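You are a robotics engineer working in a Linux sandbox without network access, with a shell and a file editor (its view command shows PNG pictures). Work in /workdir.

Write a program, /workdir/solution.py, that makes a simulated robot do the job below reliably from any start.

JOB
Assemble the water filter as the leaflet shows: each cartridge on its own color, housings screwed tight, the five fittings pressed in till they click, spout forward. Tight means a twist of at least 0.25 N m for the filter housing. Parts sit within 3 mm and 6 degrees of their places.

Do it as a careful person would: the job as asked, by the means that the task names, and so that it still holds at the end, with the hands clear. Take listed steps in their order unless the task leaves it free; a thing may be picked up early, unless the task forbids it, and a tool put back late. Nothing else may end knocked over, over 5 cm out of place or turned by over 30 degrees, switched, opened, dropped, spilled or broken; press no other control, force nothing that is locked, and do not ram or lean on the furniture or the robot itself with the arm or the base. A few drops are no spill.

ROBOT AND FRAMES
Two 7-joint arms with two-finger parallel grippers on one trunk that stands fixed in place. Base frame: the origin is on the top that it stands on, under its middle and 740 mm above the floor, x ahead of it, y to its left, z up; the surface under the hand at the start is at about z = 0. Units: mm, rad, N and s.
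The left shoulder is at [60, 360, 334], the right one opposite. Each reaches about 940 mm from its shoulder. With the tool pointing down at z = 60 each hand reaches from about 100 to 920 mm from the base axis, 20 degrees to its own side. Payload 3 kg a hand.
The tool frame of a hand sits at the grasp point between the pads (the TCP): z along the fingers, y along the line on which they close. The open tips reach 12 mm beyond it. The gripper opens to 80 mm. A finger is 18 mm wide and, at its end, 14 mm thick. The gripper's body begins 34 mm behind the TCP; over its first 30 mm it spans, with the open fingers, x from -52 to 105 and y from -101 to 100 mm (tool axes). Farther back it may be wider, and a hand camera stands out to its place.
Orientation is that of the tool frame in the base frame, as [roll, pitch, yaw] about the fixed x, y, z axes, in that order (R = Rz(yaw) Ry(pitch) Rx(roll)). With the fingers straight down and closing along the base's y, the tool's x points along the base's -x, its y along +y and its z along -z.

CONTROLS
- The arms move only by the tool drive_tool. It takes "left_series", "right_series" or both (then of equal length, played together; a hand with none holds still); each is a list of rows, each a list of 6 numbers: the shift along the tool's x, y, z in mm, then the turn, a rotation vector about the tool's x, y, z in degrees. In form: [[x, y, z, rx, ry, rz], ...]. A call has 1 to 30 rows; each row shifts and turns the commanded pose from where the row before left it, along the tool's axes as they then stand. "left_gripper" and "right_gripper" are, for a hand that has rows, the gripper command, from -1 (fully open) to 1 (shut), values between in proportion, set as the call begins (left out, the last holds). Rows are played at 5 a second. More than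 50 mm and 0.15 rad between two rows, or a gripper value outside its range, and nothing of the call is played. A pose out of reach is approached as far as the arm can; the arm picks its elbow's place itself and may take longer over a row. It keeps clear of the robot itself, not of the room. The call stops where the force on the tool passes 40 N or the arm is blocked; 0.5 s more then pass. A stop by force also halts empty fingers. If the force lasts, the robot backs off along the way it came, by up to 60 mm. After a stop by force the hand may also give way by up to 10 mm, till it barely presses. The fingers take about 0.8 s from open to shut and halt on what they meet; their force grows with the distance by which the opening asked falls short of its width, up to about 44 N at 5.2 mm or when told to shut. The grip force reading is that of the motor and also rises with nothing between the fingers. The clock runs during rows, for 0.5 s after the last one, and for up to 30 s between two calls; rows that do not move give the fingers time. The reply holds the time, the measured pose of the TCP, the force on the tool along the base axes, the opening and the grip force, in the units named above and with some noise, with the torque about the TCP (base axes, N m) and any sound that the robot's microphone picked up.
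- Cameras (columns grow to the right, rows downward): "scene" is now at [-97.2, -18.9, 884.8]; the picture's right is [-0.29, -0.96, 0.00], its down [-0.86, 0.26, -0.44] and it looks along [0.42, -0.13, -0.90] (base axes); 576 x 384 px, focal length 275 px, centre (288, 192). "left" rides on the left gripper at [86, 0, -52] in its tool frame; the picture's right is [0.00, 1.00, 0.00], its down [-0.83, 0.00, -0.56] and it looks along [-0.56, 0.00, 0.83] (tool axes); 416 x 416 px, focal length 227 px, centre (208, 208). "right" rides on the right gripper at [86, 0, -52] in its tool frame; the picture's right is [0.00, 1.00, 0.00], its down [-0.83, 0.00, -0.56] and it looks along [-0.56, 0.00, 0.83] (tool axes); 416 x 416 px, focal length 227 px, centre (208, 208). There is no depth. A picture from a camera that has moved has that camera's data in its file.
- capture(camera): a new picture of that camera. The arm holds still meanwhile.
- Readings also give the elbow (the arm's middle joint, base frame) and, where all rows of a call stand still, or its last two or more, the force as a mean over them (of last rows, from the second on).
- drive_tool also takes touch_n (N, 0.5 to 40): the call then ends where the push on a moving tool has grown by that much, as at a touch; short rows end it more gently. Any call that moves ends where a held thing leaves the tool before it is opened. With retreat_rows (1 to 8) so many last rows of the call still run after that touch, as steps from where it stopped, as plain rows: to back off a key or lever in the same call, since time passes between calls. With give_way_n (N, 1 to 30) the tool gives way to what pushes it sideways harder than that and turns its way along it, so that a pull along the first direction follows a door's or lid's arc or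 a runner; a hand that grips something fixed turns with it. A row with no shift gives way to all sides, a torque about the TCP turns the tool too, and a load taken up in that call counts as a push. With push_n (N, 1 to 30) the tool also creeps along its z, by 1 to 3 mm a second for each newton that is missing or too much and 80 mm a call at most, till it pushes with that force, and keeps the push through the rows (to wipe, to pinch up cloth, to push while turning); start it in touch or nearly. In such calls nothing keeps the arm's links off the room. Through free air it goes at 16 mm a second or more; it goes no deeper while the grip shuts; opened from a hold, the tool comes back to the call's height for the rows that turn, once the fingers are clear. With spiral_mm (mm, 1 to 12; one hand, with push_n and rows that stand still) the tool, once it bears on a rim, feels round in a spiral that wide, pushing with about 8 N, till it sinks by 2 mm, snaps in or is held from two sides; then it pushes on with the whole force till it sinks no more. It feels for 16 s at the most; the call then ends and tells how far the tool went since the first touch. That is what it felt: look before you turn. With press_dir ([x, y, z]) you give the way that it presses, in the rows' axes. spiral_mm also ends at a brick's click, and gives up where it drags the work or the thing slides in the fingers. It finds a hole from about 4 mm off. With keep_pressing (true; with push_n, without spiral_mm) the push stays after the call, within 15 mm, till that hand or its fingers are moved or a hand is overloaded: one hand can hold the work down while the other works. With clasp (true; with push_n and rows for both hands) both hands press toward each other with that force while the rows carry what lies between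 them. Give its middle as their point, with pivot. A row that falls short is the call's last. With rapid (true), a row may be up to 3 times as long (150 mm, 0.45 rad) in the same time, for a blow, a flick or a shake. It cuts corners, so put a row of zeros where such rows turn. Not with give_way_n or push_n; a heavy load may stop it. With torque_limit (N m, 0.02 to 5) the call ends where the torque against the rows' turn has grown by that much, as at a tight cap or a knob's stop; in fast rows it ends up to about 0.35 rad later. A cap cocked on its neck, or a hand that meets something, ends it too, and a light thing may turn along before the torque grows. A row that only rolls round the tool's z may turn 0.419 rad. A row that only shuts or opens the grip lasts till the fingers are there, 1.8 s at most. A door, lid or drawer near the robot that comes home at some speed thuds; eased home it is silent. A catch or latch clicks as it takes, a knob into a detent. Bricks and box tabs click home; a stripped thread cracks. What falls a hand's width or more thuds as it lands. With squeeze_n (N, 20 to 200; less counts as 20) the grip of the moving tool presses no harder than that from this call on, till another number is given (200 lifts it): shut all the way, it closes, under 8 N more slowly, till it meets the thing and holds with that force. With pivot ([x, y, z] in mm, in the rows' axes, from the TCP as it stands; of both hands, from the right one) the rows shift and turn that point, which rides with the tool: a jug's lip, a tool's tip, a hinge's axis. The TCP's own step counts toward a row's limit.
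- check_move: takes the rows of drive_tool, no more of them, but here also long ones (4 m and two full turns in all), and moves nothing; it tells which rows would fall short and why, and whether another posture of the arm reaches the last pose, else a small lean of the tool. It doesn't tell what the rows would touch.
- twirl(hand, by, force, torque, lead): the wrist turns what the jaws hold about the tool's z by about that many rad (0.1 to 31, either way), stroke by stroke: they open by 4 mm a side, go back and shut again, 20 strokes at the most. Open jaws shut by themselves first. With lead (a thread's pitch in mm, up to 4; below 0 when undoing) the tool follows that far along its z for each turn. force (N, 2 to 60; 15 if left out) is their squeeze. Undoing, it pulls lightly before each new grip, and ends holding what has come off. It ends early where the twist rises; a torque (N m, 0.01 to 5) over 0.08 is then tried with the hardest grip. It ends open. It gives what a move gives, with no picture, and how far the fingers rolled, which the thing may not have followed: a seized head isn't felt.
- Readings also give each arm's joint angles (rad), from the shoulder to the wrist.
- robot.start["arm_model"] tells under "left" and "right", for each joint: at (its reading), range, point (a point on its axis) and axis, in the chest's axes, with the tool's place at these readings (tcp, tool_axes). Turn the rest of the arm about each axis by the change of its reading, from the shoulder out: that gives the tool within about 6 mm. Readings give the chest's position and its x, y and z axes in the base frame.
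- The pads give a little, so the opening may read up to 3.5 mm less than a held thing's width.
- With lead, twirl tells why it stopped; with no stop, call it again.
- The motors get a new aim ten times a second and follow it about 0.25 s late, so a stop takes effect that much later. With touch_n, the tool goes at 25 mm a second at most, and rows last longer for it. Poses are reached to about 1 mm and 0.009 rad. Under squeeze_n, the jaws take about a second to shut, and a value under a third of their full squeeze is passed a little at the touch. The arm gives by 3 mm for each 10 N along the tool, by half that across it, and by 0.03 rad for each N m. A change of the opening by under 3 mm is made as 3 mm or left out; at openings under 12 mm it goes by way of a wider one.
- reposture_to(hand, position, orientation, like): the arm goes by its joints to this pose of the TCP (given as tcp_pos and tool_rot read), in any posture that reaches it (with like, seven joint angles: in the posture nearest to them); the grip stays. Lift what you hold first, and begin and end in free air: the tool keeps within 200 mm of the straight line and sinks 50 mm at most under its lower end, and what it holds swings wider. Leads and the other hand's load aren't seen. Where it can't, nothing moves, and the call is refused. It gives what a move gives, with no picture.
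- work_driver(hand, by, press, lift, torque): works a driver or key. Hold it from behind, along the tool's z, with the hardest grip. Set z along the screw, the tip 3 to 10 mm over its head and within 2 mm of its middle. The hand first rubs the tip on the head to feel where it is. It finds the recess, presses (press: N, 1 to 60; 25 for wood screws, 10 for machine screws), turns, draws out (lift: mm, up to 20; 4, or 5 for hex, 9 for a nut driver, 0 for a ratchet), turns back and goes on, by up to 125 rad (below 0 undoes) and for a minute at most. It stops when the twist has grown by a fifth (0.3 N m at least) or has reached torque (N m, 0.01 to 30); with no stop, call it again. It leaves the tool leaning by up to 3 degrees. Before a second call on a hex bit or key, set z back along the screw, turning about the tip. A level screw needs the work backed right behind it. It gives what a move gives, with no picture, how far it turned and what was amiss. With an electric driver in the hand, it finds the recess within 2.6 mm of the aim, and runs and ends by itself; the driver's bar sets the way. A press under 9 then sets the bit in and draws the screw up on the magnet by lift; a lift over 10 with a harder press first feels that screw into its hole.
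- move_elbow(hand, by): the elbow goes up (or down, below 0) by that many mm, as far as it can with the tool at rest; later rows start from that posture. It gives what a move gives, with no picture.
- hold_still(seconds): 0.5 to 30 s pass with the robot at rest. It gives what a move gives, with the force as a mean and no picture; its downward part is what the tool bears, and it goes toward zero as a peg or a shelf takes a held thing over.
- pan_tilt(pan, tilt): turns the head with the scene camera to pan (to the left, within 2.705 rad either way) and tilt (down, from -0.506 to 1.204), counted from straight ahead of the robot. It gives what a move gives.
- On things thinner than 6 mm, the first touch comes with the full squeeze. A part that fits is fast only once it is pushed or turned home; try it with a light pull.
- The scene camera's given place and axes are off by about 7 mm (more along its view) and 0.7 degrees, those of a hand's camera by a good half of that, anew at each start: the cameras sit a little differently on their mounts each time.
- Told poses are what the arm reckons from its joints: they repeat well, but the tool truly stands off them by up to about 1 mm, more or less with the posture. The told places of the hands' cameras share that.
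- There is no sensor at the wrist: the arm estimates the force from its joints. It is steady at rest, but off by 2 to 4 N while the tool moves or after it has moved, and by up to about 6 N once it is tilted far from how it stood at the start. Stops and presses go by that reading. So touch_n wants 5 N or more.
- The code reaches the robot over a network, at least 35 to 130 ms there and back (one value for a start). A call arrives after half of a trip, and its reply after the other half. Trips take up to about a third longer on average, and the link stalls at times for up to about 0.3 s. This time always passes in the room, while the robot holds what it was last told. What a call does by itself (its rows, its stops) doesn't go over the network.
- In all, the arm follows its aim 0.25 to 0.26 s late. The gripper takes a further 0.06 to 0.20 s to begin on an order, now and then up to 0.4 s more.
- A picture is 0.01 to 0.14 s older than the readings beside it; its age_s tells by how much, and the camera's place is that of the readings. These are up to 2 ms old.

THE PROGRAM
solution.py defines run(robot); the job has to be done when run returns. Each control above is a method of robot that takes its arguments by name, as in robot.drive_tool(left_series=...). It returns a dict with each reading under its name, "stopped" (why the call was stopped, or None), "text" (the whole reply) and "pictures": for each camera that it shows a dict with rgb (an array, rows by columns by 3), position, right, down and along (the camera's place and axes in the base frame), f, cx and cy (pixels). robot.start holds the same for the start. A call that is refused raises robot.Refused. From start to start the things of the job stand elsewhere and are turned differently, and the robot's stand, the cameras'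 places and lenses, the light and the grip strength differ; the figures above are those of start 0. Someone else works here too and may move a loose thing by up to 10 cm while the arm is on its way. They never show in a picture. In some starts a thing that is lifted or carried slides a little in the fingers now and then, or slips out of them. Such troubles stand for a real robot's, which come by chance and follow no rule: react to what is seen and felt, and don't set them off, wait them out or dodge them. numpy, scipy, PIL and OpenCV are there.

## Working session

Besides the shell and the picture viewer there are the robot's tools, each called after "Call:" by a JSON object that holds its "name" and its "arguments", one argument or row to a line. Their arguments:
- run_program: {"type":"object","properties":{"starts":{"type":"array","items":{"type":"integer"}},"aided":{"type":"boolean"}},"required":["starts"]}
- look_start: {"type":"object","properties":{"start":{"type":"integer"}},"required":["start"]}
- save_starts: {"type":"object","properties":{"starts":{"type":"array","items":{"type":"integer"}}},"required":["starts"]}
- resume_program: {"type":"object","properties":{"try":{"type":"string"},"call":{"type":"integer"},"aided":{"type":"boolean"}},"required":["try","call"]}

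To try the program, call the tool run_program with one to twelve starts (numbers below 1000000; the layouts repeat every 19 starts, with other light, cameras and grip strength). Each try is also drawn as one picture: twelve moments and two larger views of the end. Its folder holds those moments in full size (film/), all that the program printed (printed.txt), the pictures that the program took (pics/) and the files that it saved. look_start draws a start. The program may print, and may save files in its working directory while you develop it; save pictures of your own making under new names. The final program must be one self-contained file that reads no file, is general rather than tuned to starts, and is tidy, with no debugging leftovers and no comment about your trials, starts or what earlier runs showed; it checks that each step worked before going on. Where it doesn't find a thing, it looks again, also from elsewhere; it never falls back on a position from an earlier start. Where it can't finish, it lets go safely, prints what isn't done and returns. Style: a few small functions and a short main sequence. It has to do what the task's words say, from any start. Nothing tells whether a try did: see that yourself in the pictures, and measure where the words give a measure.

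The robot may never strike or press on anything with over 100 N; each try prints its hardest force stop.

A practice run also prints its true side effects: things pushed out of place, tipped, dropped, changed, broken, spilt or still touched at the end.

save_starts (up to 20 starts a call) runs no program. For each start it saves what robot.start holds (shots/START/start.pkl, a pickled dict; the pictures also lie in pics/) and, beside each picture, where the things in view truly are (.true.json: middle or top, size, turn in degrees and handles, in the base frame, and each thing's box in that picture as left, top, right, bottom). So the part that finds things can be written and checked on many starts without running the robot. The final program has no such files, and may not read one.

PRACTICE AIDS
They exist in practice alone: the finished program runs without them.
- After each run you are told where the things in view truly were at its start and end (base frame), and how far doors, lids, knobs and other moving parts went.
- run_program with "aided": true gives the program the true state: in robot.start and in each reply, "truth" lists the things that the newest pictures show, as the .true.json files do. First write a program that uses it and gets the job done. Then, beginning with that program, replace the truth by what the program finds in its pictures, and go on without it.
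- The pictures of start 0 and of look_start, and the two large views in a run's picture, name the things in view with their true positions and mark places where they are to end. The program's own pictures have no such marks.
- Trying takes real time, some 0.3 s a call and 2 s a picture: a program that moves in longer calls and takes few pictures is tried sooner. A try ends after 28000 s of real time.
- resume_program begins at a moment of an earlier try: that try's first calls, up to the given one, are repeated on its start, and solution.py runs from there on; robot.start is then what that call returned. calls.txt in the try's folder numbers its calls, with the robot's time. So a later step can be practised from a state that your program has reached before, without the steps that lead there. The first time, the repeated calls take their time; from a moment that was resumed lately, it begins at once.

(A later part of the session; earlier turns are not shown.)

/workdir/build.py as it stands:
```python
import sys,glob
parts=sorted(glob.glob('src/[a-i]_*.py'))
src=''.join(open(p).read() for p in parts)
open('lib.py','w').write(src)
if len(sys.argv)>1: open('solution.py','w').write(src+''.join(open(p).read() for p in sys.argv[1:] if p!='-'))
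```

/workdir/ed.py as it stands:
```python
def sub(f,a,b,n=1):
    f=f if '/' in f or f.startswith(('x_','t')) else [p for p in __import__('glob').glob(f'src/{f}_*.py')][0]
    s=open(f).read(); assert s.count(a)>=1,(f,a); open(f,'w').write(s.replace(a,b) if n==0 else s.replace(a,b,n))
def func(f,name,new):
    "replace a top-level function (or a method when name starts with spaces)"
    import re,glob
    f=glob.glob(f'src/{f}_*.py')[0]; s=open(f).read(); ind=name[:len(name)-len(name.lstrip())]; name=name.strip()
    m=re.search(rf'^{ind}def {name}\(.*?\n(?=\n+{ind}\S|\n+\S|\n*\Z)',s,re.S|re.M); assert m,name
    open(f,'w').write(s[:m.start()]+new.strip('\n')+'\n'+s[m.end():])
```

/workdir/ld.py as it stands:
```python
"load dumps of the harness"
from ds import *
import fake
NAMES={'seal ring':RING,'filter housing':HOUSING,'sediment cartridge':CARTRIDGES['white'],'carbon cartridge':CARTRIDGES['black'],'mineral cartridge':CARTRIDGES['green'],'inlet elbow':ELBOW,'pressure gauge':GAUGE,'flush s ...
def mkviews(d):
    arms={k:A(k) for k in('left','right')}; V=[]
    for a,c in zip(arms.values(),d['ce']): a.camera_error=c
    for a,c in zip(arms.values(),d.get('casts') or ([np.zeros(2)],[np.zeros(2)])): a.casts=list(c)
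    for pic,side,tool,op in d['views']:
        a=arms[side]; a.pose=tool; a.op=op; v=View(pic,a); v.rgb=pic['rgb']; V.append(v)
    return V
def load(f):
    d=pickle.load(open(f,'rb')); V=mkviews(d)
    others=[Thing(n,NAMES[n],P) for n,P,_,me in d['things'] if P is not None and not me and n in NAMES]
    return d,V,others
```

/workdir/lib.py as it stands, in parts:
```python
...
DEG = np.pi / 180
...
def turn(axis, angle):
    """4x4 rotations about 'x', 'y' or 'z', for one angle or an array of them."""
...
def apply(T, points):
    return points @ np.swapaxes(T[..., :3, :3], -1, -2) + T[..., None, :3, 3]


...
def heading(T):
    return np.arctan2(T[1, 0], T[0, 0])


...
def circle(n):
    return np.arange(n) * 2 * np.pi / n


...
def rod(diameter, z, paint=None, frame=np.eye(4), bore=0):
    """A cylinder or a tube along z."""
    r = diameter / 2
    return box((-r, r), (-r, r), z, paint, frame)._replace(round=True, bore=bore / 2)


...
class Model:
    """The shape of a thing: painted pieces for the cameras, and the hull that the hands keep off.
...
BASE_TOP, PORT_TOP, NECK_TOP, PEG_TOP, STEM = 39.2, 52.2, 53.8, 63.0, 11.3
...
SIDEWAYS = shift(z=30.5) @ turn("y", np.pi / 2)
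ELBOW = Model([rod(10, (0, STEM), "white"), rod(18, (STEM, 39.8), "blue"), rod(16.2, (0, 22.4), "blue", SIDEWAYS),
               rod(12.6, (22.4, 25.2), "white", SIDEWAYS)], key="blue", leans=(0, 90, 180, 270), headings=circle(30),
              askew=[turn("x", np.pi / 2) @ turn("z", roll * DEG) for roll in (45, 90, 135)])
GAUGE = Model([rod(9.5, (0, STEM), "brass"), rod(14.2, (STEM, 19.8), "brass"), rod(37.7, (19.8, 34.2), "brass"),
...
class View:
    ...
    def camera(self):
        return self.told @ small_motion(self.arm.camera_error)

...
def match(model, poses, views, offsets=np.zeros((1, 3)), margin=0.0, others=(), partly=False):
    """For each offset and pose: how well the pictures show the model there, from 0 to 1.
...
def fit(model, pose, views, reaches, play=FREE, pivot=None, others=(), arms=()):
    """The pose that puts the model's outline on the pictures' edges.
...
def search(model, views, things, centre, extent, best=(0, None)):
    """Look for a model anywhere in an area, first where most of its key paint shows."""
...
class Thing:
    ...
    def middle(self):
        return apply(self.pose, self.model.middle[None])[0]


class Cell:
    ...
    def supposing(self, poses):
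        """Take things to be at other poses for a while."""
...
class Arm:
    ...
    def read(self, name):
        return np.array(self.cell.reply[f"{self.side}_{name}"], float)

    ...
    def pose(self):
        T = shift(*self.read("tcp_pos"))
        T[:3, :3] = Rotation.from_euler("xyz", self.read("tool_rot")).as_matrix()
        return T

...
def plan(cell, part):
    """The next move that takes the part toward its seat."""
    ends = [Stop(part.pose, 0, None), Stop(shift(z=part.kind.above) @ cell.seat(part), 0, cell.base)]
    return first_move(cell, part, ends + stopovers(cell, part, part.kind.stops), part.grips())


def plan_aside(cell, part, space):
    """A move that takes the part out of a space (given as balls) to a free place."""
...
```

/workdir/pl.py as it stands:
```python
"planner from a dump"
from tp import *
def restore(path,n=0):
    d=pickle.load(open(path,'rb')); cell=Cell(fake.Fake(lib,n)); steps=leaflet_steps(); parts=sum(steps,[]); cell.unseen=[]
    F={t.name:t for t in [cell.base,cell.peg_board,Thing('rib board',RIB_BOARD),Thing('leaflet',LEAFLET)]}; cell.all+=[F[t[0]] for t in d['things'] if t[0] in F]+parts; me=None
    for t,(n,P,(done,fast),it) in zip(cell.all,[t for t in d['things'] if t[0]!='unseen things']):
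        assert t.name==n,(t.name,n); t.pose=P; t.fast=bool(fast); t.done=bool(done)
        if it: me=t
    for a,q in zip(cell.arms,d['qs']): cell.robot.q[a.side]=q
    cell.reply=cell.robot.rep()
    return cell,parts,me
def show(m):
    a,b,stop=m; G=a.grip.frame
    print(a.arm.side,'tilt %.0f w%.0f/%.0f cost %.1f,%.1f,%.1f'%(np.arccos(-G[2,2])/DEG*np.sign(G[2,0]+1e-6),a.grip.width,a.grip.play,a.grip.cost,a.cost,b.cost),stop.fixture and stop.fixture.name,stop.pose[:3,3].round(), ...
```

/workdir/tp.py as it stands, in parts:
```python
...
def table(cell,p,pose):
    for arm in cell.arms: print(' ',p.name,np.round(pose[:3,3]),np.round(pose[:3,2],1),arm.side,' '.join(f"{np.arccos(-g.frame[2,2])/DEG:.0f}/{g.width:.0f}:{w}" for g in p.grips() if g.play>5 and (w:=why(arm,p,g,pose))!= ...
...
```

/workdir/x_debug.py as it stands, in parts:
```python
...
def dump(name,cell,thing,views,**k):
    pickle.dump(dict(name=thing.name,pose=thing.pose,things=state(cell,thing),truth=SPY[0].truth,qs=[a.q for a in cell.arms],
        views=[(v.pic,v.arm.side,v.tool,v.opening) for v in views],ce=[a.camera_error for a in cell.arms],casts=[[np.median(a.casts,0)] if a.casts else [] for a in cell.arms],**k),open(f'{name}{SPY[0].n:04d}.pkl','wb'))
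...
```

View /workdir/v/m.jpg

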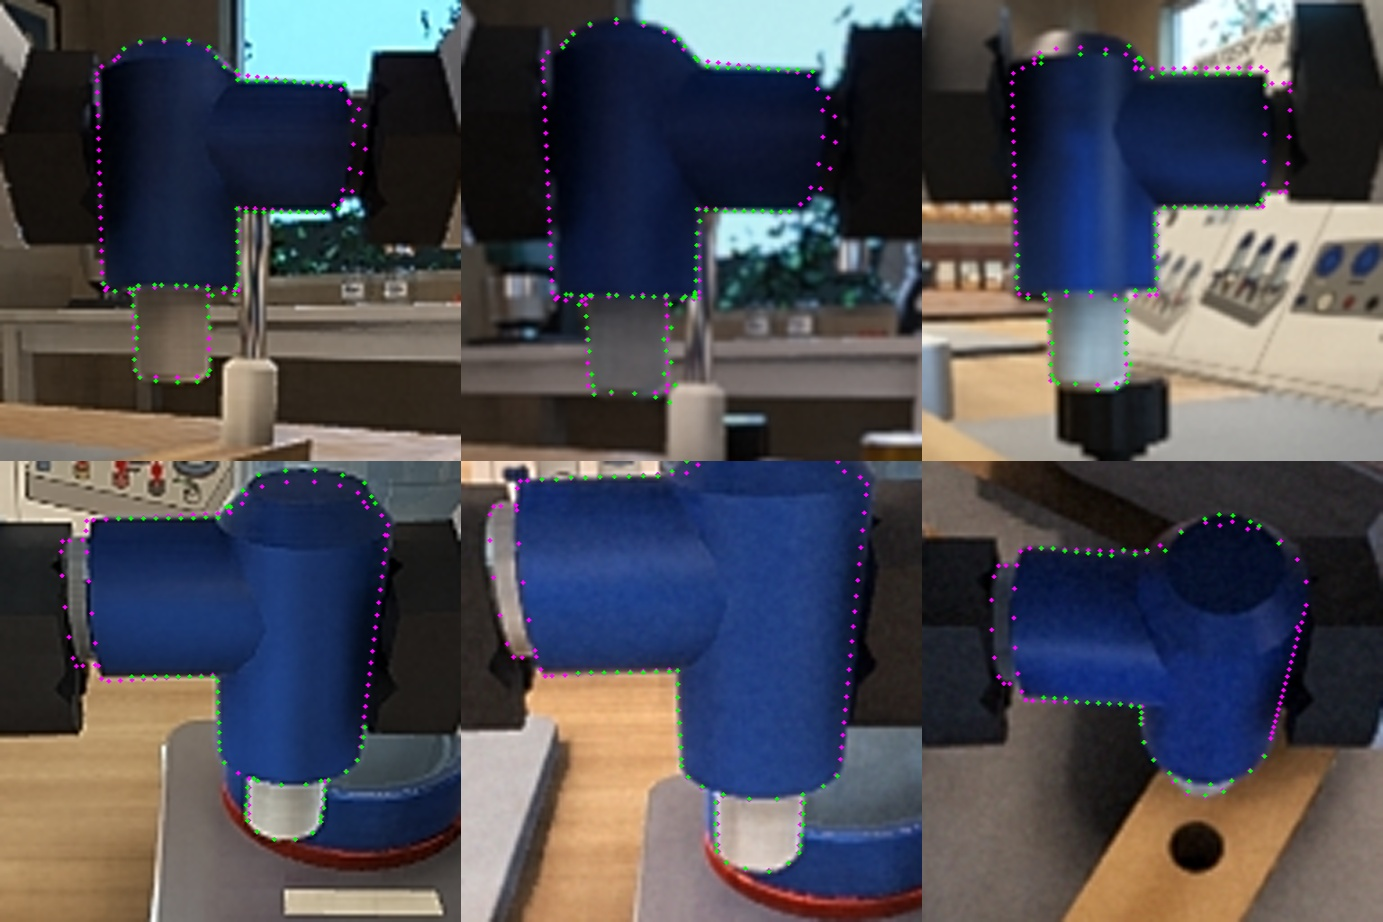

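```bash
cd /workdir && export OMP_NUM_THREADS=1 && python3 - <<'E'
from ed import *
sub('b','''ELBOW = Model([rod(10, (0, STEM), "white"), rod(18, (STEM, 39.8), "blue"), rod(16.2, (0, 22.4), "blue", SIDEWAYS),
               rod(12.6, (22.4, 25.2), "white", SIDEWAYS)], key="blue", leans=(0, 90, 180, 270), headings=circle(30),
              askew=[turn("x", np.pi / 2) @ turn("z", roll * DEG) for roll in (45, 90, 135)])''',
'''ELBOW = Model([rod(10, (0, STEM), "white"), rod(18, (STEM, 37.5), "blue"), rod(12.5, (37.5, 39.8), "blue"),
               rod(16.2, (0, 22.4), "blue", SIDEWAYS), rod(12.6, (22.4, 25.2), "white", SIDEWAYS)], key="blue", leans=(0, 90, 180, 270),
              headings=circle(30), askew=[turn("x", np.pi / 2) @ turn("z", roll * DEG) for roll in (45, 90, 135)])''')
E
python3 build.py; cat > th6.py <<'E'
from th import *
import collections
C=pickle.load(open('v/hand.pkl','rb')); R=[]
for p,cur,off,ok,P,t,d in C:
    if cur[0] in('filter housing',) : continue
    v=mkviews(d)[0]; M=NAMES[cur[0]]; n=cur[0].split()[-1]
    Q=fit(M,P,[v],(5,3,1.5,1),(3,3,3,.02,.02,.15*(not M.round))); s=match(M,Q[None],[v],partly=True)[0,0]
    low=min((0,M.high[2]),key=lambda z:apply(P,np.array([[0,0,z]]))[0,2]); tip=np.array([[0,0,low]])
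    R.append((n,p,cur,off,ok,apply(P,tip)[0],apply(Q,tip)[0],apply(P,M.middle[None])[0],apply(Q,M.middle[None])[0],v.camera[:3,3],s,None if M.round or t is None else ((heading(Q)/DEG-(t['yaw']+90+90*(n=='elbow'))+180)%360-180,(heading(P)/DEG-(t['yaw']+90+90*(n=='elbow'))+180)%360-180),v.tool))
pickle.dump(R,open('v/hand_r.pkl','wb'))
E
python3 th6.py; cat > th7.py <<'E'
import pickle,numpy as np
np.set_printoptions(precision=1,suppress=True,linewidth=200)
norm=lambda a:np.linalg.norm(a,axis=-1)
R=[r for r in pickle.load(open('v/hand_r.pkl','rb')) if r[4]]
def corr(r,k,g,mid):
    n,p,cur,off,ok,a,b,ma,mb,cam,s,hd,tool=r
    if mid: a,b=ma,mb
    ray=b-cam; x,y,z=ray
    b2=b+ray*(a[2]-b[2])/z if abs(z)>20 else b
    d=(b2-a)[:2]; doubt=k*np.outer((x,y),(x,y))/(k*(x*x+y*y)+z*z)
    return g*(d-doubt@d)
f=lambda a:'%.2f/%.1f/%.1f'%(np.sqrt((a**2).sum(1).mean()),np.percentile(norm(a),90),norm(a).max())
for n in('cartridge','elbow','gauge','knob','stopper','spout'):
    g=[r for r in R if r[0]==n]; off=np.array([r[3] for r in g]); print(n,len(g),'before',f(off))
    for mid in(0,1):
        print('   mid',mid,' '.join('k%g g%g %s |'%(k,G,f(off+np.array([corr(r,k,G,mid) for r in g]))) for k in(0.36,2) for G in(.5,.75,1)))
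print([ (r[2][2],round(r[11][0],1),round(r[11][1],1)) for r in R if r[0]=='elbow' and r[11]])
E
python3 th7.py
```

```text
cartridge 64 before 1.68/3.4/5.6
   mid 0 k0.36 g0.5 1.12/2.1/3.6 | k0.36 g0.75 0.99/1.6/2.8 | k0.36 g1 1.03/1.5/2.9 | k2 g0.5 1.28/2.3/4.3 | k2 g0.75 1.18/2.0/3.7 | k2 g1 1.17/1.9/3.4 |
   mid 1 k0.36 g0.5 1.20/2.1/3.6 | k0.36 g0.75 1.11/1.9/3.4 | k0.36 g1 1.16/1.6/3.2 | k2 g0.5 1.37/2.5/4.5 | k2 g0.75 1.31/2.1/4.0 | k2 g1 1.31/1.6/3.7 |
elbow 47 before 2.15/3.4/4.3
   mid 0 k0.36 g0.5 1.73/2.8/3.9 | k0.36 g0.75 1.87/3.0/4.3 | k0.36 g1 2.20/3.5/5.4 | k2 g0.5 1.68/2.7/3.9 | k2 g0.75 1.74/3.0/4.2 | k2 g1 1.98/3.4/5.2 |
   mid 1 k0.36 g0.5 1.59/2.5/3.5 | k0.36 g0.75 1.55/2.5/3.2 | k0.36 g1 1.69/2.7/3.5 | k2 g0.5 1.56/2.5/3.5 | k2 g0.75 1.46/2.5/3.2 | k2 g1 1.51/2.5/3.5 |
gauge 21 before 2.18/3.4/5.1
   mid 0 k0.36 g0.5 1.76/2.3/4.4 | k0.36 g0.75 1.74/2.4/4.6 | k0.36 g1 1.88/3.3/4.9 | k2 g0.5 1.74/2.4/4.4 | k2 g0.75 1.67/2.0/4.4 | k2 g1 1.72/2.6/4.7 |
   mid 1 k0.36 g0.5 1.58/2.3/3.8 | k0.36 g0.75 1.43/2.4/3.3 | k0.36 g1 1.45/2.6/3.3 | k2 g0.5 1.59/2.3/4.0 | k2 g0.75 1.39/1.8/3.5 | k2 g1 1.31/1.5/3.3 |
knob 22 before 2.87/4.1/8.5
   mid 0 k0.36 g0.5 2.56/2.5/9.8 | k0.36 g0.75 2.57/2.1/10.5 | k0.36 g1 2.69/2.3/11.1 | k2 g0.5 2.55/2.5/9.7 | k2 g0.75 2.53/2.1/10.3 | k2 g1 2.60/2.0/11.0 |
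   mid 1 k0.36 g0.5 2.55/2.5/9.8 | k0.36 g0.75 2.54/2.0/10.4 | k0.36 g1 2.64/2.0/11.1 | k2 g0.5 2.55/2.6/9.7 | k2 g0.75 2.51/2.1/10.3 | k2 g1 2.58/2.0/10.9 |
stopper 23 before 1.67/2.5/3.5
   mid 0 k0.36 g0.5 1.24/1.8/2.8 | k0.36 g0.75 1.23/1.9/2.6 | k0.36 g1 1.38/1.9/2.8 | k2 g0.5 1.24/1.8/2.8 | k2 g0.75 1.24/1.9/2.7 | k2 g1 1.38/2.0/2.8 |
   mid 1 k0.36 g0.5 1.22/1.8/2.8 | k0.36 g0.75 1.21/2.0/2.6 | k0.36 g1 1.37/2.0/3.1 | k2 g0.5 1.23/1.8/2.8 | k2 g0.75 1.22/2.0/2.6 | k2 g1 1.37/2.0/3.1 |
spout 26 before 1.15/2.0/3.2
   mid 0 k0.36 g0.5 2.32/4.1/7.0 | k0.36 g0.75 3.18/5.7/9.5 | k0.36 g1 4.07/7.3/12.2 | k2 g0.5 2.29/4.0/6.8 | k2 g0.75 3.11/5.6/9.4 | k2 g1 3.98/7.2/12.0 |
   mid 1 k0.36 g0.5 1.48/2.5/4.4 | k0.36 g0.75 1.84/3.3/5.4 | k0.36 g1 2.24/3.9/6.6 | k2 g0.5 1.49/2.5/4.3 | k2 g0.75 1.82/3.3/5.4 | k2 g1 2.20/4.0/6.5 |
[('60', np.float64(-0.7), np.float64(-3.0)), ('-10', np.float64(9.8), np.float64(-0.1)), ('60', np.float64(0.2), np.float64(-2.2)), ('-10', np.float64(1.9), np.float64(1.1)), ('60', np.float64(-0.6), np.float64(-0.6)), ('-10', np.float64(0.9), np.float64(0.1)), ('-45', np.float64(19.7), np.float64(-2.0)), ('-10', np.float64(3.3), np.float64(0.0)), ('60', np.float64(0.0), np.float64(-3.0)), ('-10', np.float64(0.8), np.float64(1.8)), ('-45', np.float64(13.4), np.float64(-0.2)), ('45', np.float64(-0.7), np.float64(-0.1)), ('-45', np.float64(18.1), np.float64(-2.4)), ('32', np.float64(-2.6), np.float64(2.8)), ('60', np.float64(0.0), np.float64(-2.1)), ('-10', np.float64(0.9), np.float64(0.1)), ('60', np.float64(-0.0), np.float64(-1.9)), ('45', np.float64(0.4), np.float64(3.0)), ('45', np.float64(0.7), np.float64(-1.7)), ('60', np.float64(0.4), np.float64(-3.2)), ('32', np.float64(-2.5), np.float64(-0.2)), ('60', np.float64(0.8), np.float64(0.2)), ('-10',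 np.float64(1.0), np.float64(-9.3)), ('60', np.float64(-0.4), np.float64(-2.1)), ('-10', np.float64(1.1), np.float64(0.1)), ('45', np.float64(0.1), np.float64(-1.6)), ('60', np.float64(-0.5), np.float64(-3.0)), ('-10', np.float64(1.1), np.float64(0.0)), ('60', np.float64(-0.8), np.float64(-2.9)), ('-10', np.float64(2.5), np.float64(0.1)), ('60', np.float64(-1.1), np.float64(-3.1)), ('60', np.float64(0.3), np.float64(-2.2)), ('60', np.float64(-0.6), np.float64(0.5)), ('-10', np.float64(4.4), np.float64(2.9)), ('60', np.float64(0.1), np.float64(-1.1)), ('-10', np.float64(-2.0), np.float64(-3.4)), ('60', np.float64(-0.5), np.float64(-2.3)), ('20', np.float64(3.2), np.float64(4.8)), ('32', np.float64(-0.3), np.float64(-0.3)), ('60', np.float64(0.2), np.float64(-1.0)), ('-10', np.float64(3.3), np.float64(-0.9)), ('60', np.float64(0.3), np.float64(-2.7)), ('-10', np.float64(0.1), np.float64(0.1)), ('60', np.float64(-0.7), np.float64(-2.3)), ('-10', np.float64(1.9), np.float64(-2.1)), ('60', np.float64(-1.0), np.float64(-2.3)), ('32', np.float64(-1.2), np.float64(0.0))]
```

```bash
cd /workdir && python3 - <<'E'
import glob,re
for f in sorted(glob.glob('runs/02[36]_*/out.txt')):
    L=open(f).read().split('\n'); cur=''
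    for i,l in enumerate(L):
        if 'MOVE' in l or 'REFASTEN' in l or 'PRESS' in l: cur=l
        if 'SETBACK' in l and not any(k in l for k in('no free place','askew','not found','could not be finished')):
            print(f[5:16],re.sub(r' cost.*-> ',' > ',cur)[:75].split(' ',2)[2],'|',l.split('SETBACK')[1][:28],'|',re.sub(r' +',' ',L[i-1])[:112] if 'slipped' in l or 'met' in l or 'lifted' in l or 'is not' in l else '')
E
```

```text
023_start24 MOVE sediment cartridge: left tilt 30 w37/10 > filter base [334.  |  it slipped out of the finge |  #242 t454 drive l [389.5 459.2 129.5] F [0. 2. 2.] op 16.9 stopped in row 4: the held thing left the tool
023_start25 MOVE seal ring: right tilt 90 w5/8 > None [142.  38.  25.] lean 60 |  the seal ring is not where  |  #60 refit seal ring 0.05>0.18 by [ 7.6 -4.8 0. ] 0.0deg; at [260. 361. 27.] lean 60 err [21.1 4.6 5.8] tilt 0
023_start25 MOVE seal ring: right tilt 90 w5/8 > None [142.  38.  25.] lean 60 |  the seal ring is not where  |  #99 refit seal ring 0.08>0.05 by [ 12.6 -18. 0. ] 0.0deg; at [266. 435. 29.] lean 75 err [ 26.2 -11.2 7.6] tilt
023_start25 MOVE seal ring: left tilt 0 w5/7 > filter base [335.  64.  57.] l |  the seal ring is not where  |  #136 refit seal ring 0.04>0.06 by [12.1 -4.3 0. ] 0.0deg; at [233. 433. 3.] lean 0 err [ -7. -13. -18.5] tilt 0
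023_start25 MOVE seal ring: right tilt 90 w5/8 > None [142.  39.  25.] lean 6 |  the seal ring is not where  |  #175 refit seal ring 0.07>0.21 by [ 6.8 -4.5 0. ] 0.0deg; at [261. 449. 28.] lean 71 err [20.9 3.3 7.4] tilt 0
023_start25 MOVE seal ring: right tilt 0 w5/7 > filter base [335. 150.  57.]  |  the hand met something on i |  #239 t584 drive r [378.9 147. 60.6] F [-2. 1. 1.] op 12.8 stopped in row 5: touch
023_start25 MOVE seal ring: right tilt 0 w5/7 > filter base [334. 150.  57.]  |  the hand met something on i |  #415 t939 drive r [364.3 162. 69.1] F [-3. 1. 0.] op 12.8 stopped in row 4: touch
023_start25 MOVE seal ring: left tilt 0 w5/7 > filter base [335.  64.  57.]  |  the hand met something on i |  #455 t1027 drive l [236.3 419.2 29.1] F [0. 2. 0.] op 12.1 stopped in row 6: touch
023_start25 MOVE seal ring: right tilt 0 w5/7 > filter base [333. 148.  57.] |  the hand met something on i |  #562 t1254 drive r [336.9 118.1 70.7] F [-1. 1. 2.] op 12.8 stopped in row 6: touch
023_start25 MOVE seal ring: left tilt 0 w5/7 > filter base [335.  64.  57.]  |  the hand met something on i |  #603 t1339 drive l [234.2 423.3 36.2] F [1. 2. 2.] op 12.1 stopped in row 6: touch
023_start25 MOVE seal ring: right tilt 90 w5/8 > None [142.  38.  25.] lean  |  the seal ring is not where  |  #637 refit seal ring 0.15>0.23 by [ 6.5 -8.7 0. ] 0.0deg; at [262. 361. 25.] lean 55 err [22.8 4.7 4.4] tilt 0
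023_start25 MOVE seal ring: right tilt 15 w5/7 > filter base [335. 150.  57. |  the fingers did not close o | 
023_start25 MOVE seal ring: right tilt 0 w5/7 > filter base [335.  64.  57.] |  the hand met something on i |  #707 t1593 drive r [265.8 355.4 33.3] F [-3. 0. -0.] op 12.1 stopped in row 4: touch
023_start25 MOVE seal ring: right tilt 90 w5/8 > None [142.  38.  25.] lean  |  the seal ring is not where  |  #743 refit seal ring 0.10>0.14 by [ 2.3 -1.3 0. ] 0.0deg; at [252. 361. 29.] lean 81 err [12.6 5.3 8.4] tilt 0
023_start25 MOVE seal ring: right tilt 35 w5/7 > filter base [335. 150.  57. |  the fingers did not close o | 
023_start25 MOVE seal ring: left tilt 15 w5/7 > filter base [335.  64.  57.] |  the seal ring is not where  |  #820 refit seal ring 0.02>0.08 by [12.9 1.5 0. ] 0.0deg; at [231. 453. 14.] lean 24 err [-9.4 7. -6.7] tilt 0
023_start28 MOVE seal ring: left tilt 0 w5/7 > filter base [334.  65.  57.] l |  the hand met something on i |  #207 t385 drive l [201.9 491.8 30.5] F [0. 1. 1.] op 12.2 stopped in row 3: touch
023_start29 MOVE flush stopper: right tilt -60 w18/5 > None [ 534. -250.     |  the hand met something on i |  #784 t1590 drive r [ 545.2 -245.4 24.7] F [0. 0. 1.] op 22.6 stopped in row 4: touch
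023_start33 PRESS |  the hand could not be lifte |  #82 t165 drive r [332.8 137.6 57.4] F [ 0. -0. -0.] op 51.8 stopped in row 1: the force on the tool passed its 
023_start35 MOVE filter spout: right tilt 45 w61/10 > filter base [ 261. -25 |  it slipped out of the finge |  #977 t1948 repos r [ 459.6 -524.4 125.9] F [-3. 1. 1.] op 2.0 stopped: the held thing left the tool
023_start36 PRESS |  the hand could not be lifte |  #91 t188 drive l [335.2 -64.4 56.9] F [ 1. -0. 1.] op 52.1 stopped in row 1: the force on the tool passed its l
023_start36 MOVE flush stopper: right tilt 60 w22/10 > filter base [ 260. -1 |  it did not go in | 
023_start37 MOVE carbon cartridge: right tilt 0 w37/10 > filter base [333.  4 |  it did not go in | 
026_start38 MOVE tap knob: right tilt 60 w29/10 > peg board [ 267. -379.   1 |  it slipped out of the finge |  #810 t1656 repos r [ 477.2 -490.9 149.8] F [-1. 1. 1.] op 0.0 heard: thud stopped: the held thing left the tool
026_start38 MOVE flush stopper: right tilt 90 w32/10 > None [351. 161.  28. |  the arm was stopped on its  | 
026_start42 MOVE pressure gauge: right tilt -135 w38/10 > None [ 500. -448.  |  the pressure gauge is not w |  #645 refit pressure gauge 0.00>0.00 by [0. 0. 0.] 0.0deg; at [442. 400. 27.] lean 180 err [30.6 -1. -0.8] tilt 
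026_start44 MOVE mineral cartridge: left tilt 15 w37/10 > filter base [336.   |  it slipped out of the finge |  #275 t493 drive l [447.6 489.2 116.2] F [ 1. 1. -0.] op 0.0 stopped in row 3: the held thing left the tool
026_start44 MOVE mineral cartridge: left tilt 15 w37/10 > filter base [336.   |  it slipped out of the finge |  #310 t557 drive l [447.1 490.7 117.3] F [ 1. 0. -1.] op 9.6 stopped in row 3: the held thing left the tool
026_start44 MOVE filter housing: left tilt -55 w56/10 > None [580. 550.   0. |  the filter housing is not w |  #589 refit filter housing 0.01>0.01 by [0.9 0. 0. ] 0.0deg; at [ 518. -181. 38.] lean 90 err [ 46.7 -34.7 -0.5]
026_start44 MOVE inlet elbow: left tilt 90 w40/10 > None [442. 520.  19.] le |  it slipped out of the finge |  #724 t1545 repos l [553.5 462.2 182.6] F [ 0. -1. -0.] op 0.0 heard: thud stopped: the held thing left the tool
026_start45 MOVE flush stopper: left tilt -135 w22/10 > None [451. 521.  28. |  the fingers did not close o | 
026_start45 MOVE flush stopper: left tilt -135 w22/10 > None [451. 520.  28. |  the fingers did not close o | 
026_start45 MOVE flush stopper: left tilt -135 w22/10 > None [451. 520.  28. |  the fingers did not close o | 
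026_start46 MOVE inlet elbow: right tilt -45 w34/10 > peg board [245. -76.   |  the inlet elbow is not wher |  #704 refit inlet elbow 0.00>0.00 by [0. 0. 0.] 0.0deg; at [ 570. -332. 9.] lean 90 hd 179 err [30.4 39. 0. ] ti
026_start46 MOVE flush stopper: right tilt 60 w22/10 > filter base [260. 144 |  it did not go in | 
026_start47 MOVE filter housing: right tilt 0 w35/10 > filter base [334. 235. |  it slipped out of the finge |  #356 t646 drive r [109.8 25.9 167.2] F [-1. 0. -3.] op 0.0 stopped in row 5: the held thing left the tool
026_start47 MOVE filter housing: right tilt -75 w35/10 > None [ 580. -281.    |  it slipped out of the finge |  #459 t891 drive r [ 102.3 -101.2 102. ] F [-1. 2. -2.] op 0.0 stopped in row 6: the held thing left the tool
026_start47 MOVE tap knob: right tilt -45 w29/10 > filter base [258.  90.  4 |  the hand met something on i |  #972 t1962 drive r [312.5 -31.1 30.3] F [ 0. -0. 1.] op 39.5 stopped in row 6: touch
026_start53 MOVE sediment cartridge: right tilt 0 w37/10 > filter base [336.  |  it slipped out of the finge |  #292 t510 repos r [352.4 251.7 147.8] F [ 1. -2. -1.] op 0.0 stopped: the held thing left the tool
026_start53 MOVE filter spout: right tilt 75 w9/10 > peg board [ 319. -490. |  it slipped out of the finge |  #1037 t2012 drive r [ 319.6 -327. 153.6] F [ 0. 2. -0.] op 0.0 stopped in row 5: the held thing left the tool
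026_start54 MOVE sediment cartridge: left tilt 75 w37/10 > None [390.  90.  1 |  it slipped out of the finge |  #175 t322 drive l [299. 351.4 62.8] F [ 0. -1. 1.] op 15.8 stopped in row 3: the held thing left the tool
026_start54 MOVE filter housing: right tilt 0 w35/10 > filter base [334. -65. |  it slipped out of the finge |  #378 t684 drive r [402.7 170.4 156.9] F [ 0. 0. -1.] op 0.0 stopped in row 3: the held thing left the tool
026_start54 MOVE flush stopper: right tilt -75 w22/10 > None [401. 163.  17. |  it slipped out of the finge |  #873 t1754 repos r [400.1 130.7 81.9] F [-2. 2. -1.] op 0.0 stopped: the held thing left the tool
026_start56 MOVE flush stopper: right tilt -45 w22/10 > filter base [260.  4 |  it did not go in | 
```

```bash
cd /workdir && python3 - <<'E'
import glob,re,collections,numpy as np
S=collections.defaultdict(list); Z=collections.defaultdict(list)
for f in sorted(glob.glob('runs/02[36]_*/out.txt')):
    if 'start25' in f: continue
    for l in open(f):
        m=re.search(r'see ([\w ]+) (0\.\d+) at \[(.*?)\].* err \[(.*?)\] tilt \S+( yaw \S+)? *$',l)
        if m:
            e=np.array(m.group(4).split(),float); S[m.group(1),np.linalg.norm(e)<10].append(float(m.group(2)))
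for k,v in sorted(S.items()): print(k,len(v),np.sort(v)[:5] if k[1] else np.sort(v)[-8:])
E
grep -A4 "MOVE flush stopper" runs/026_start45/out.txt | cut -c1-170 | head -34;  grep "see flush" runs/026_start45/out.txt | cut -c1-170; ls runs/026_start53/p1*
```

```text
('carbon cartridge', np.True_) 46 [0.54 0.54 0.55 0.58 0.58]
('filter housing', np.False_) 2 [0.1  0.32]
('filter housing', np.True_) 219 [0.23 0.23 0.25 0.28 0.35]
('filter spout', np.True_) 49 [0.4  0.41 0.43 0.44 0.44]
('flush stopper', np.False_) 2 [0.3  0.45]
('flush stopper', np.True_) 73 [0.46 0.51 0.52 0.53 0.56]
('inlet elbow', np.False_) 3 [0.34 0.37 0.37]
('inlet elbow', np.True_) 114 [0.38 0.39 0.4  0.4  0.4 ]
('mineral cartridge', np.True_) 48 [0.56 0.57 0.62 0.63 0.63]
('pressure gauge', np.False_) 1 [0.5]
('pressure gauge', np.True_) 46 [0.35 0.36 0.37 0.37 0.38]
('seal ring', np.False_) 1 [0.58]
('seal ring', np.True_) 183 [0.4  0.42 0.43 0.47 0.47]
('sediment cartridge', np.True_) 49 [0.23 0.27 0.28 0.3  0.3 ]
('tap knob', np.False_) 21 [0.19 0.19 0.2  0.2  0.2  0.29 0.33 0.7 ]
('tap knob', np.True_) 51 [0.3  0.31 0.32 0.32 0.37]
#694 t1405 MOVE flush stopper: left tilt -149 w22/10 cost 0.8,5.4,0.0 rise 44,44 -> None [440. 510.  42.] lean 180
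 #698 refit flush stopper 0.64>0.89 by [ 1.4 -0.4  0. ] 0.0deg; at [ 167. -147.   16.] lean 180 err [ 1.6 -0.3 -0.1] tilt 180
  #713 t1463 drive l [436.4 504.7  28.3] F [-1.  0.  1.] op 16.8 stopped in row 8: touch
  #713 lowered 7.9 [0.2 0. ]
 #724 see flush stopper 0.63 at [442. 512.  26.] lean 180 err [ 0.5 -0.1 -0.2] tilt 180 
#724 t1479 MOVE flush stopper: left tilt -135 w22/10 cost 0.8,0.0,1.0 rise 44,44 -> None [451. 521.  28.] lean 104
 #728 refit flush stopper 0.86>0.94 by [-0.6 -0.7  0. ] 0.0deg; at [441. 511.  26.] lean 180 err [-0.1 -0.8 -0.2] tilt 180
  #732 SETBACK the fingers did not close on it
flush stopper: the fingers did not close on it
 #750 survey filter base 0.32 [303. 150.  32.] lean 0 
--
#807 t1620 MOVE flush stopper: left tilt -135 w22/10 cost 0.8,0.0,1.0 rise 44,44 -> None [451. 520.  28.] lean 104
 #811 refit flush stopper 0.80>0.93 by [ 0.2 -0.9  0. ] 0.0deg; at [438. 509.  26.] lean 180 err [ 1.5 -0.7 -0.2] tilt 180
  #815 SETBACK the fingers did not close on it
flush stopper: the fingers did not close on it
 #833 survey filter base 0.32 [303. 149.  32.] lean 0 
--
#845 t1682 MOVE flush stopper: left tilt -135 w22/10 cost 0.8,0.0,1.0 rise 44,44 -> None [451. 520.  28.] lean 104
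 #848 refit flush stopper 0.74>0.92 by [ 0.  -1.1  0. ] 0.0deg; at [441. 502.  26.] lean 180 err [ 0.6 -1.5 -0.2] tilt 180
  #852 SETBACK the fingers did not close on it
flush stopper: the fingers did not close on it
 #870 survey filter base 0.32 [303. 149.  32.] lean 0 
--
#882 t1741 MOVE flush stopper: left tilt -135 w22/10 cost 0.8,0.0,1.0 rise 44,44 -> None [451. 520.  28.] lean 104
 #886 refit flush stopper 0.77>0.93 by [-0.1 -1.   0. ] 0.0deg; at [439. 498.  26.] lean 180 err [ 0.6 -1.5 -0.2] tilt 180
  #899 t1768 drive l [439.4 508.5  35. ] F [ 1. -1.  1.] op 16.8 stopped in row 5: touch
  #899 lowered 9.8 [0.2 0.6]
 #908 see flush stopper 0.74 at [444. 511.  20.] lean 82 err [ 0.4 -0.6 -0.5] tilt 82 
#908 t1780 MOVE flush stopper: left tilt 60 w22/10 cost 0.5,0.8,3.7 rise 44,44 -> filter base [259. 145.  41.] lean 0
 #913 refit flush stopper 0.61>0.69 by [-0.7 -1.1  0. ] 0.0deg; at [444. 510.  20.] lean 82 err [-0.3 -1.7 -0.5] tilt 82
 #932 refit filter base 0.13>0.41 by [ 2.7 -2.5  0. ] 0.2deg; at [305. 146.  32.] lean 0 hd -1 err [ 1.5 -2.8 -0.5] tilt 0 yaw 0
  #935 t1823 drive l [253.8 143.5  81.6] F [1. 4. 3.] op 20.5 stopped in row 6: touch
  #935 lowered 15.3 [0.1 0.7]
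 #694 see flush stopper 0.59 at [ 165. -147.   16.] lean 180 err [ 0.2  0.2 -0.1] tilt 180 
 #724 see flush stopper 0.63 at [442. 512.  26.] lean 180 err [ 0.5 -0.1 -0.2] tilt 180 
 #807 see flush stopper 0.72 at [437. 510.  26.] lean 180 err [ 1.4  0.2 -0.2] tilt 180 
 #845 see flush stopper 0.70 at [441. 504.  26.] lean 180 err [ 0.6 -0.4 -0.2] tilt 180 
 #882 see flush stopper 0.75 at [439. 499.  26.] lean 180 err [ 0.7 -0.5 -0.2] tilt 180 
 #908 see flush stopper 0.74 at [444. 511.  20.] lean 82 err [ 0.4 -0.6 -0.5] tilt 82 
 #955 see flush stopper 0.78 at [258. 146.  57.] lean 0 err [-1.7  0.8  0.1] tilt 0 
runs/026_start53/p1014.pkl
runs/026_start53/p1067.pkl
runs/026_start53/p1100.pkl
runs/026_start53/p1134.pkl
runs/026_start53/p1169.pkl
runs/026_start53/p1203.pkl
```

```bash
cd /workdir && export OMP_NUM_THREADS=1 && cat > tq.py <<'E'
from pl import *
cell,parts,p=restore('runs/026_start53/p1203.pkl',15)
s=parts[-1]
d=pickle.load(open('runs/026_start53/b1211.pkl','rb')); s.pose=d['result']
print(p.pose.round(2),s.pose.round(2))
table(cell,s,s.pose)
with cell.supposing({s:None}):
    table(cell,p,p.pose)
    for n,f in(('plan',lambda:plan(cell,p)),('aside',lambda:plan_aside(cell,p,np.r_[p.middle(),40][None]))):
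        try: show(f())
        except Setback as e: print(n,e)
try: show(plan_aside(cell,s,np.r_[p.middle(),80][None]))
except Setback as e: print('spout aside',e)
E
python3 tq.py
```

```text
[[   0.93   -0.37   -0.    296.27]
 [   0.37    0.93   -0.   -257.06]
 [   0.      0.      1.      0.  ]
 [   0.      0.      0.      1.  ]] [[   0.9     0.02   -0.44  362.52]
 [   0.44   -0.14    0.89 -329.05]
 [  -0.05   -0.99   -0.13   24.78]
 [   0.      0.      0.      1.  ]]
  filter spout [ 363. -329.   25.] [-0.4  0.9 -0.1] left 90/19:board-7 65/19:board-7 55/19:housing-13 65/19:base-30 90/19:housing-11 90/9:housing-5 75/9:housing-15 60/9:housing-35 75/9:housing-15 90/9:housing-9
  filter spout [ 363. -329.   25.] [-0.4  0.9 -0.1] right 90/19:board-7 65/19:board-7 55/19:housing-13 65/19:base-30 90/19:housing-11 90/9:housing-5 75/9:housing-15 60/9:housing-35 75/9:housing-15 90/9:housing-9
  tap knob [ 296. -257.    0.] [-0. -0.  1.] left 32/29:board-2 20/29:OK0.7 10/29:OK2.6 0/29:link7 10/29:housing0 20/29:OK1.7 32/29:OK2.3 45/29:board-6
  tap knob [ 296. -257.    0.] [-0. -0.  1.] right 32/29:board-2 20/29:OK1.5 10/29:OK3.4 0/29:link7 10/29:housing0 20/29:OK3.2 32/29:OK3.7 45/29:board-6
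left tilt -20 w29/10 cost 0.2,0.7,1.2 filter base [ 261. -155.   41.] lean 0 hd -1
left tilt -20 w29/10 cost 0.2,0.7,0.5 None [450. 250.  10.] lean 0 hd 22
spout aside no way of gripping it was found
```

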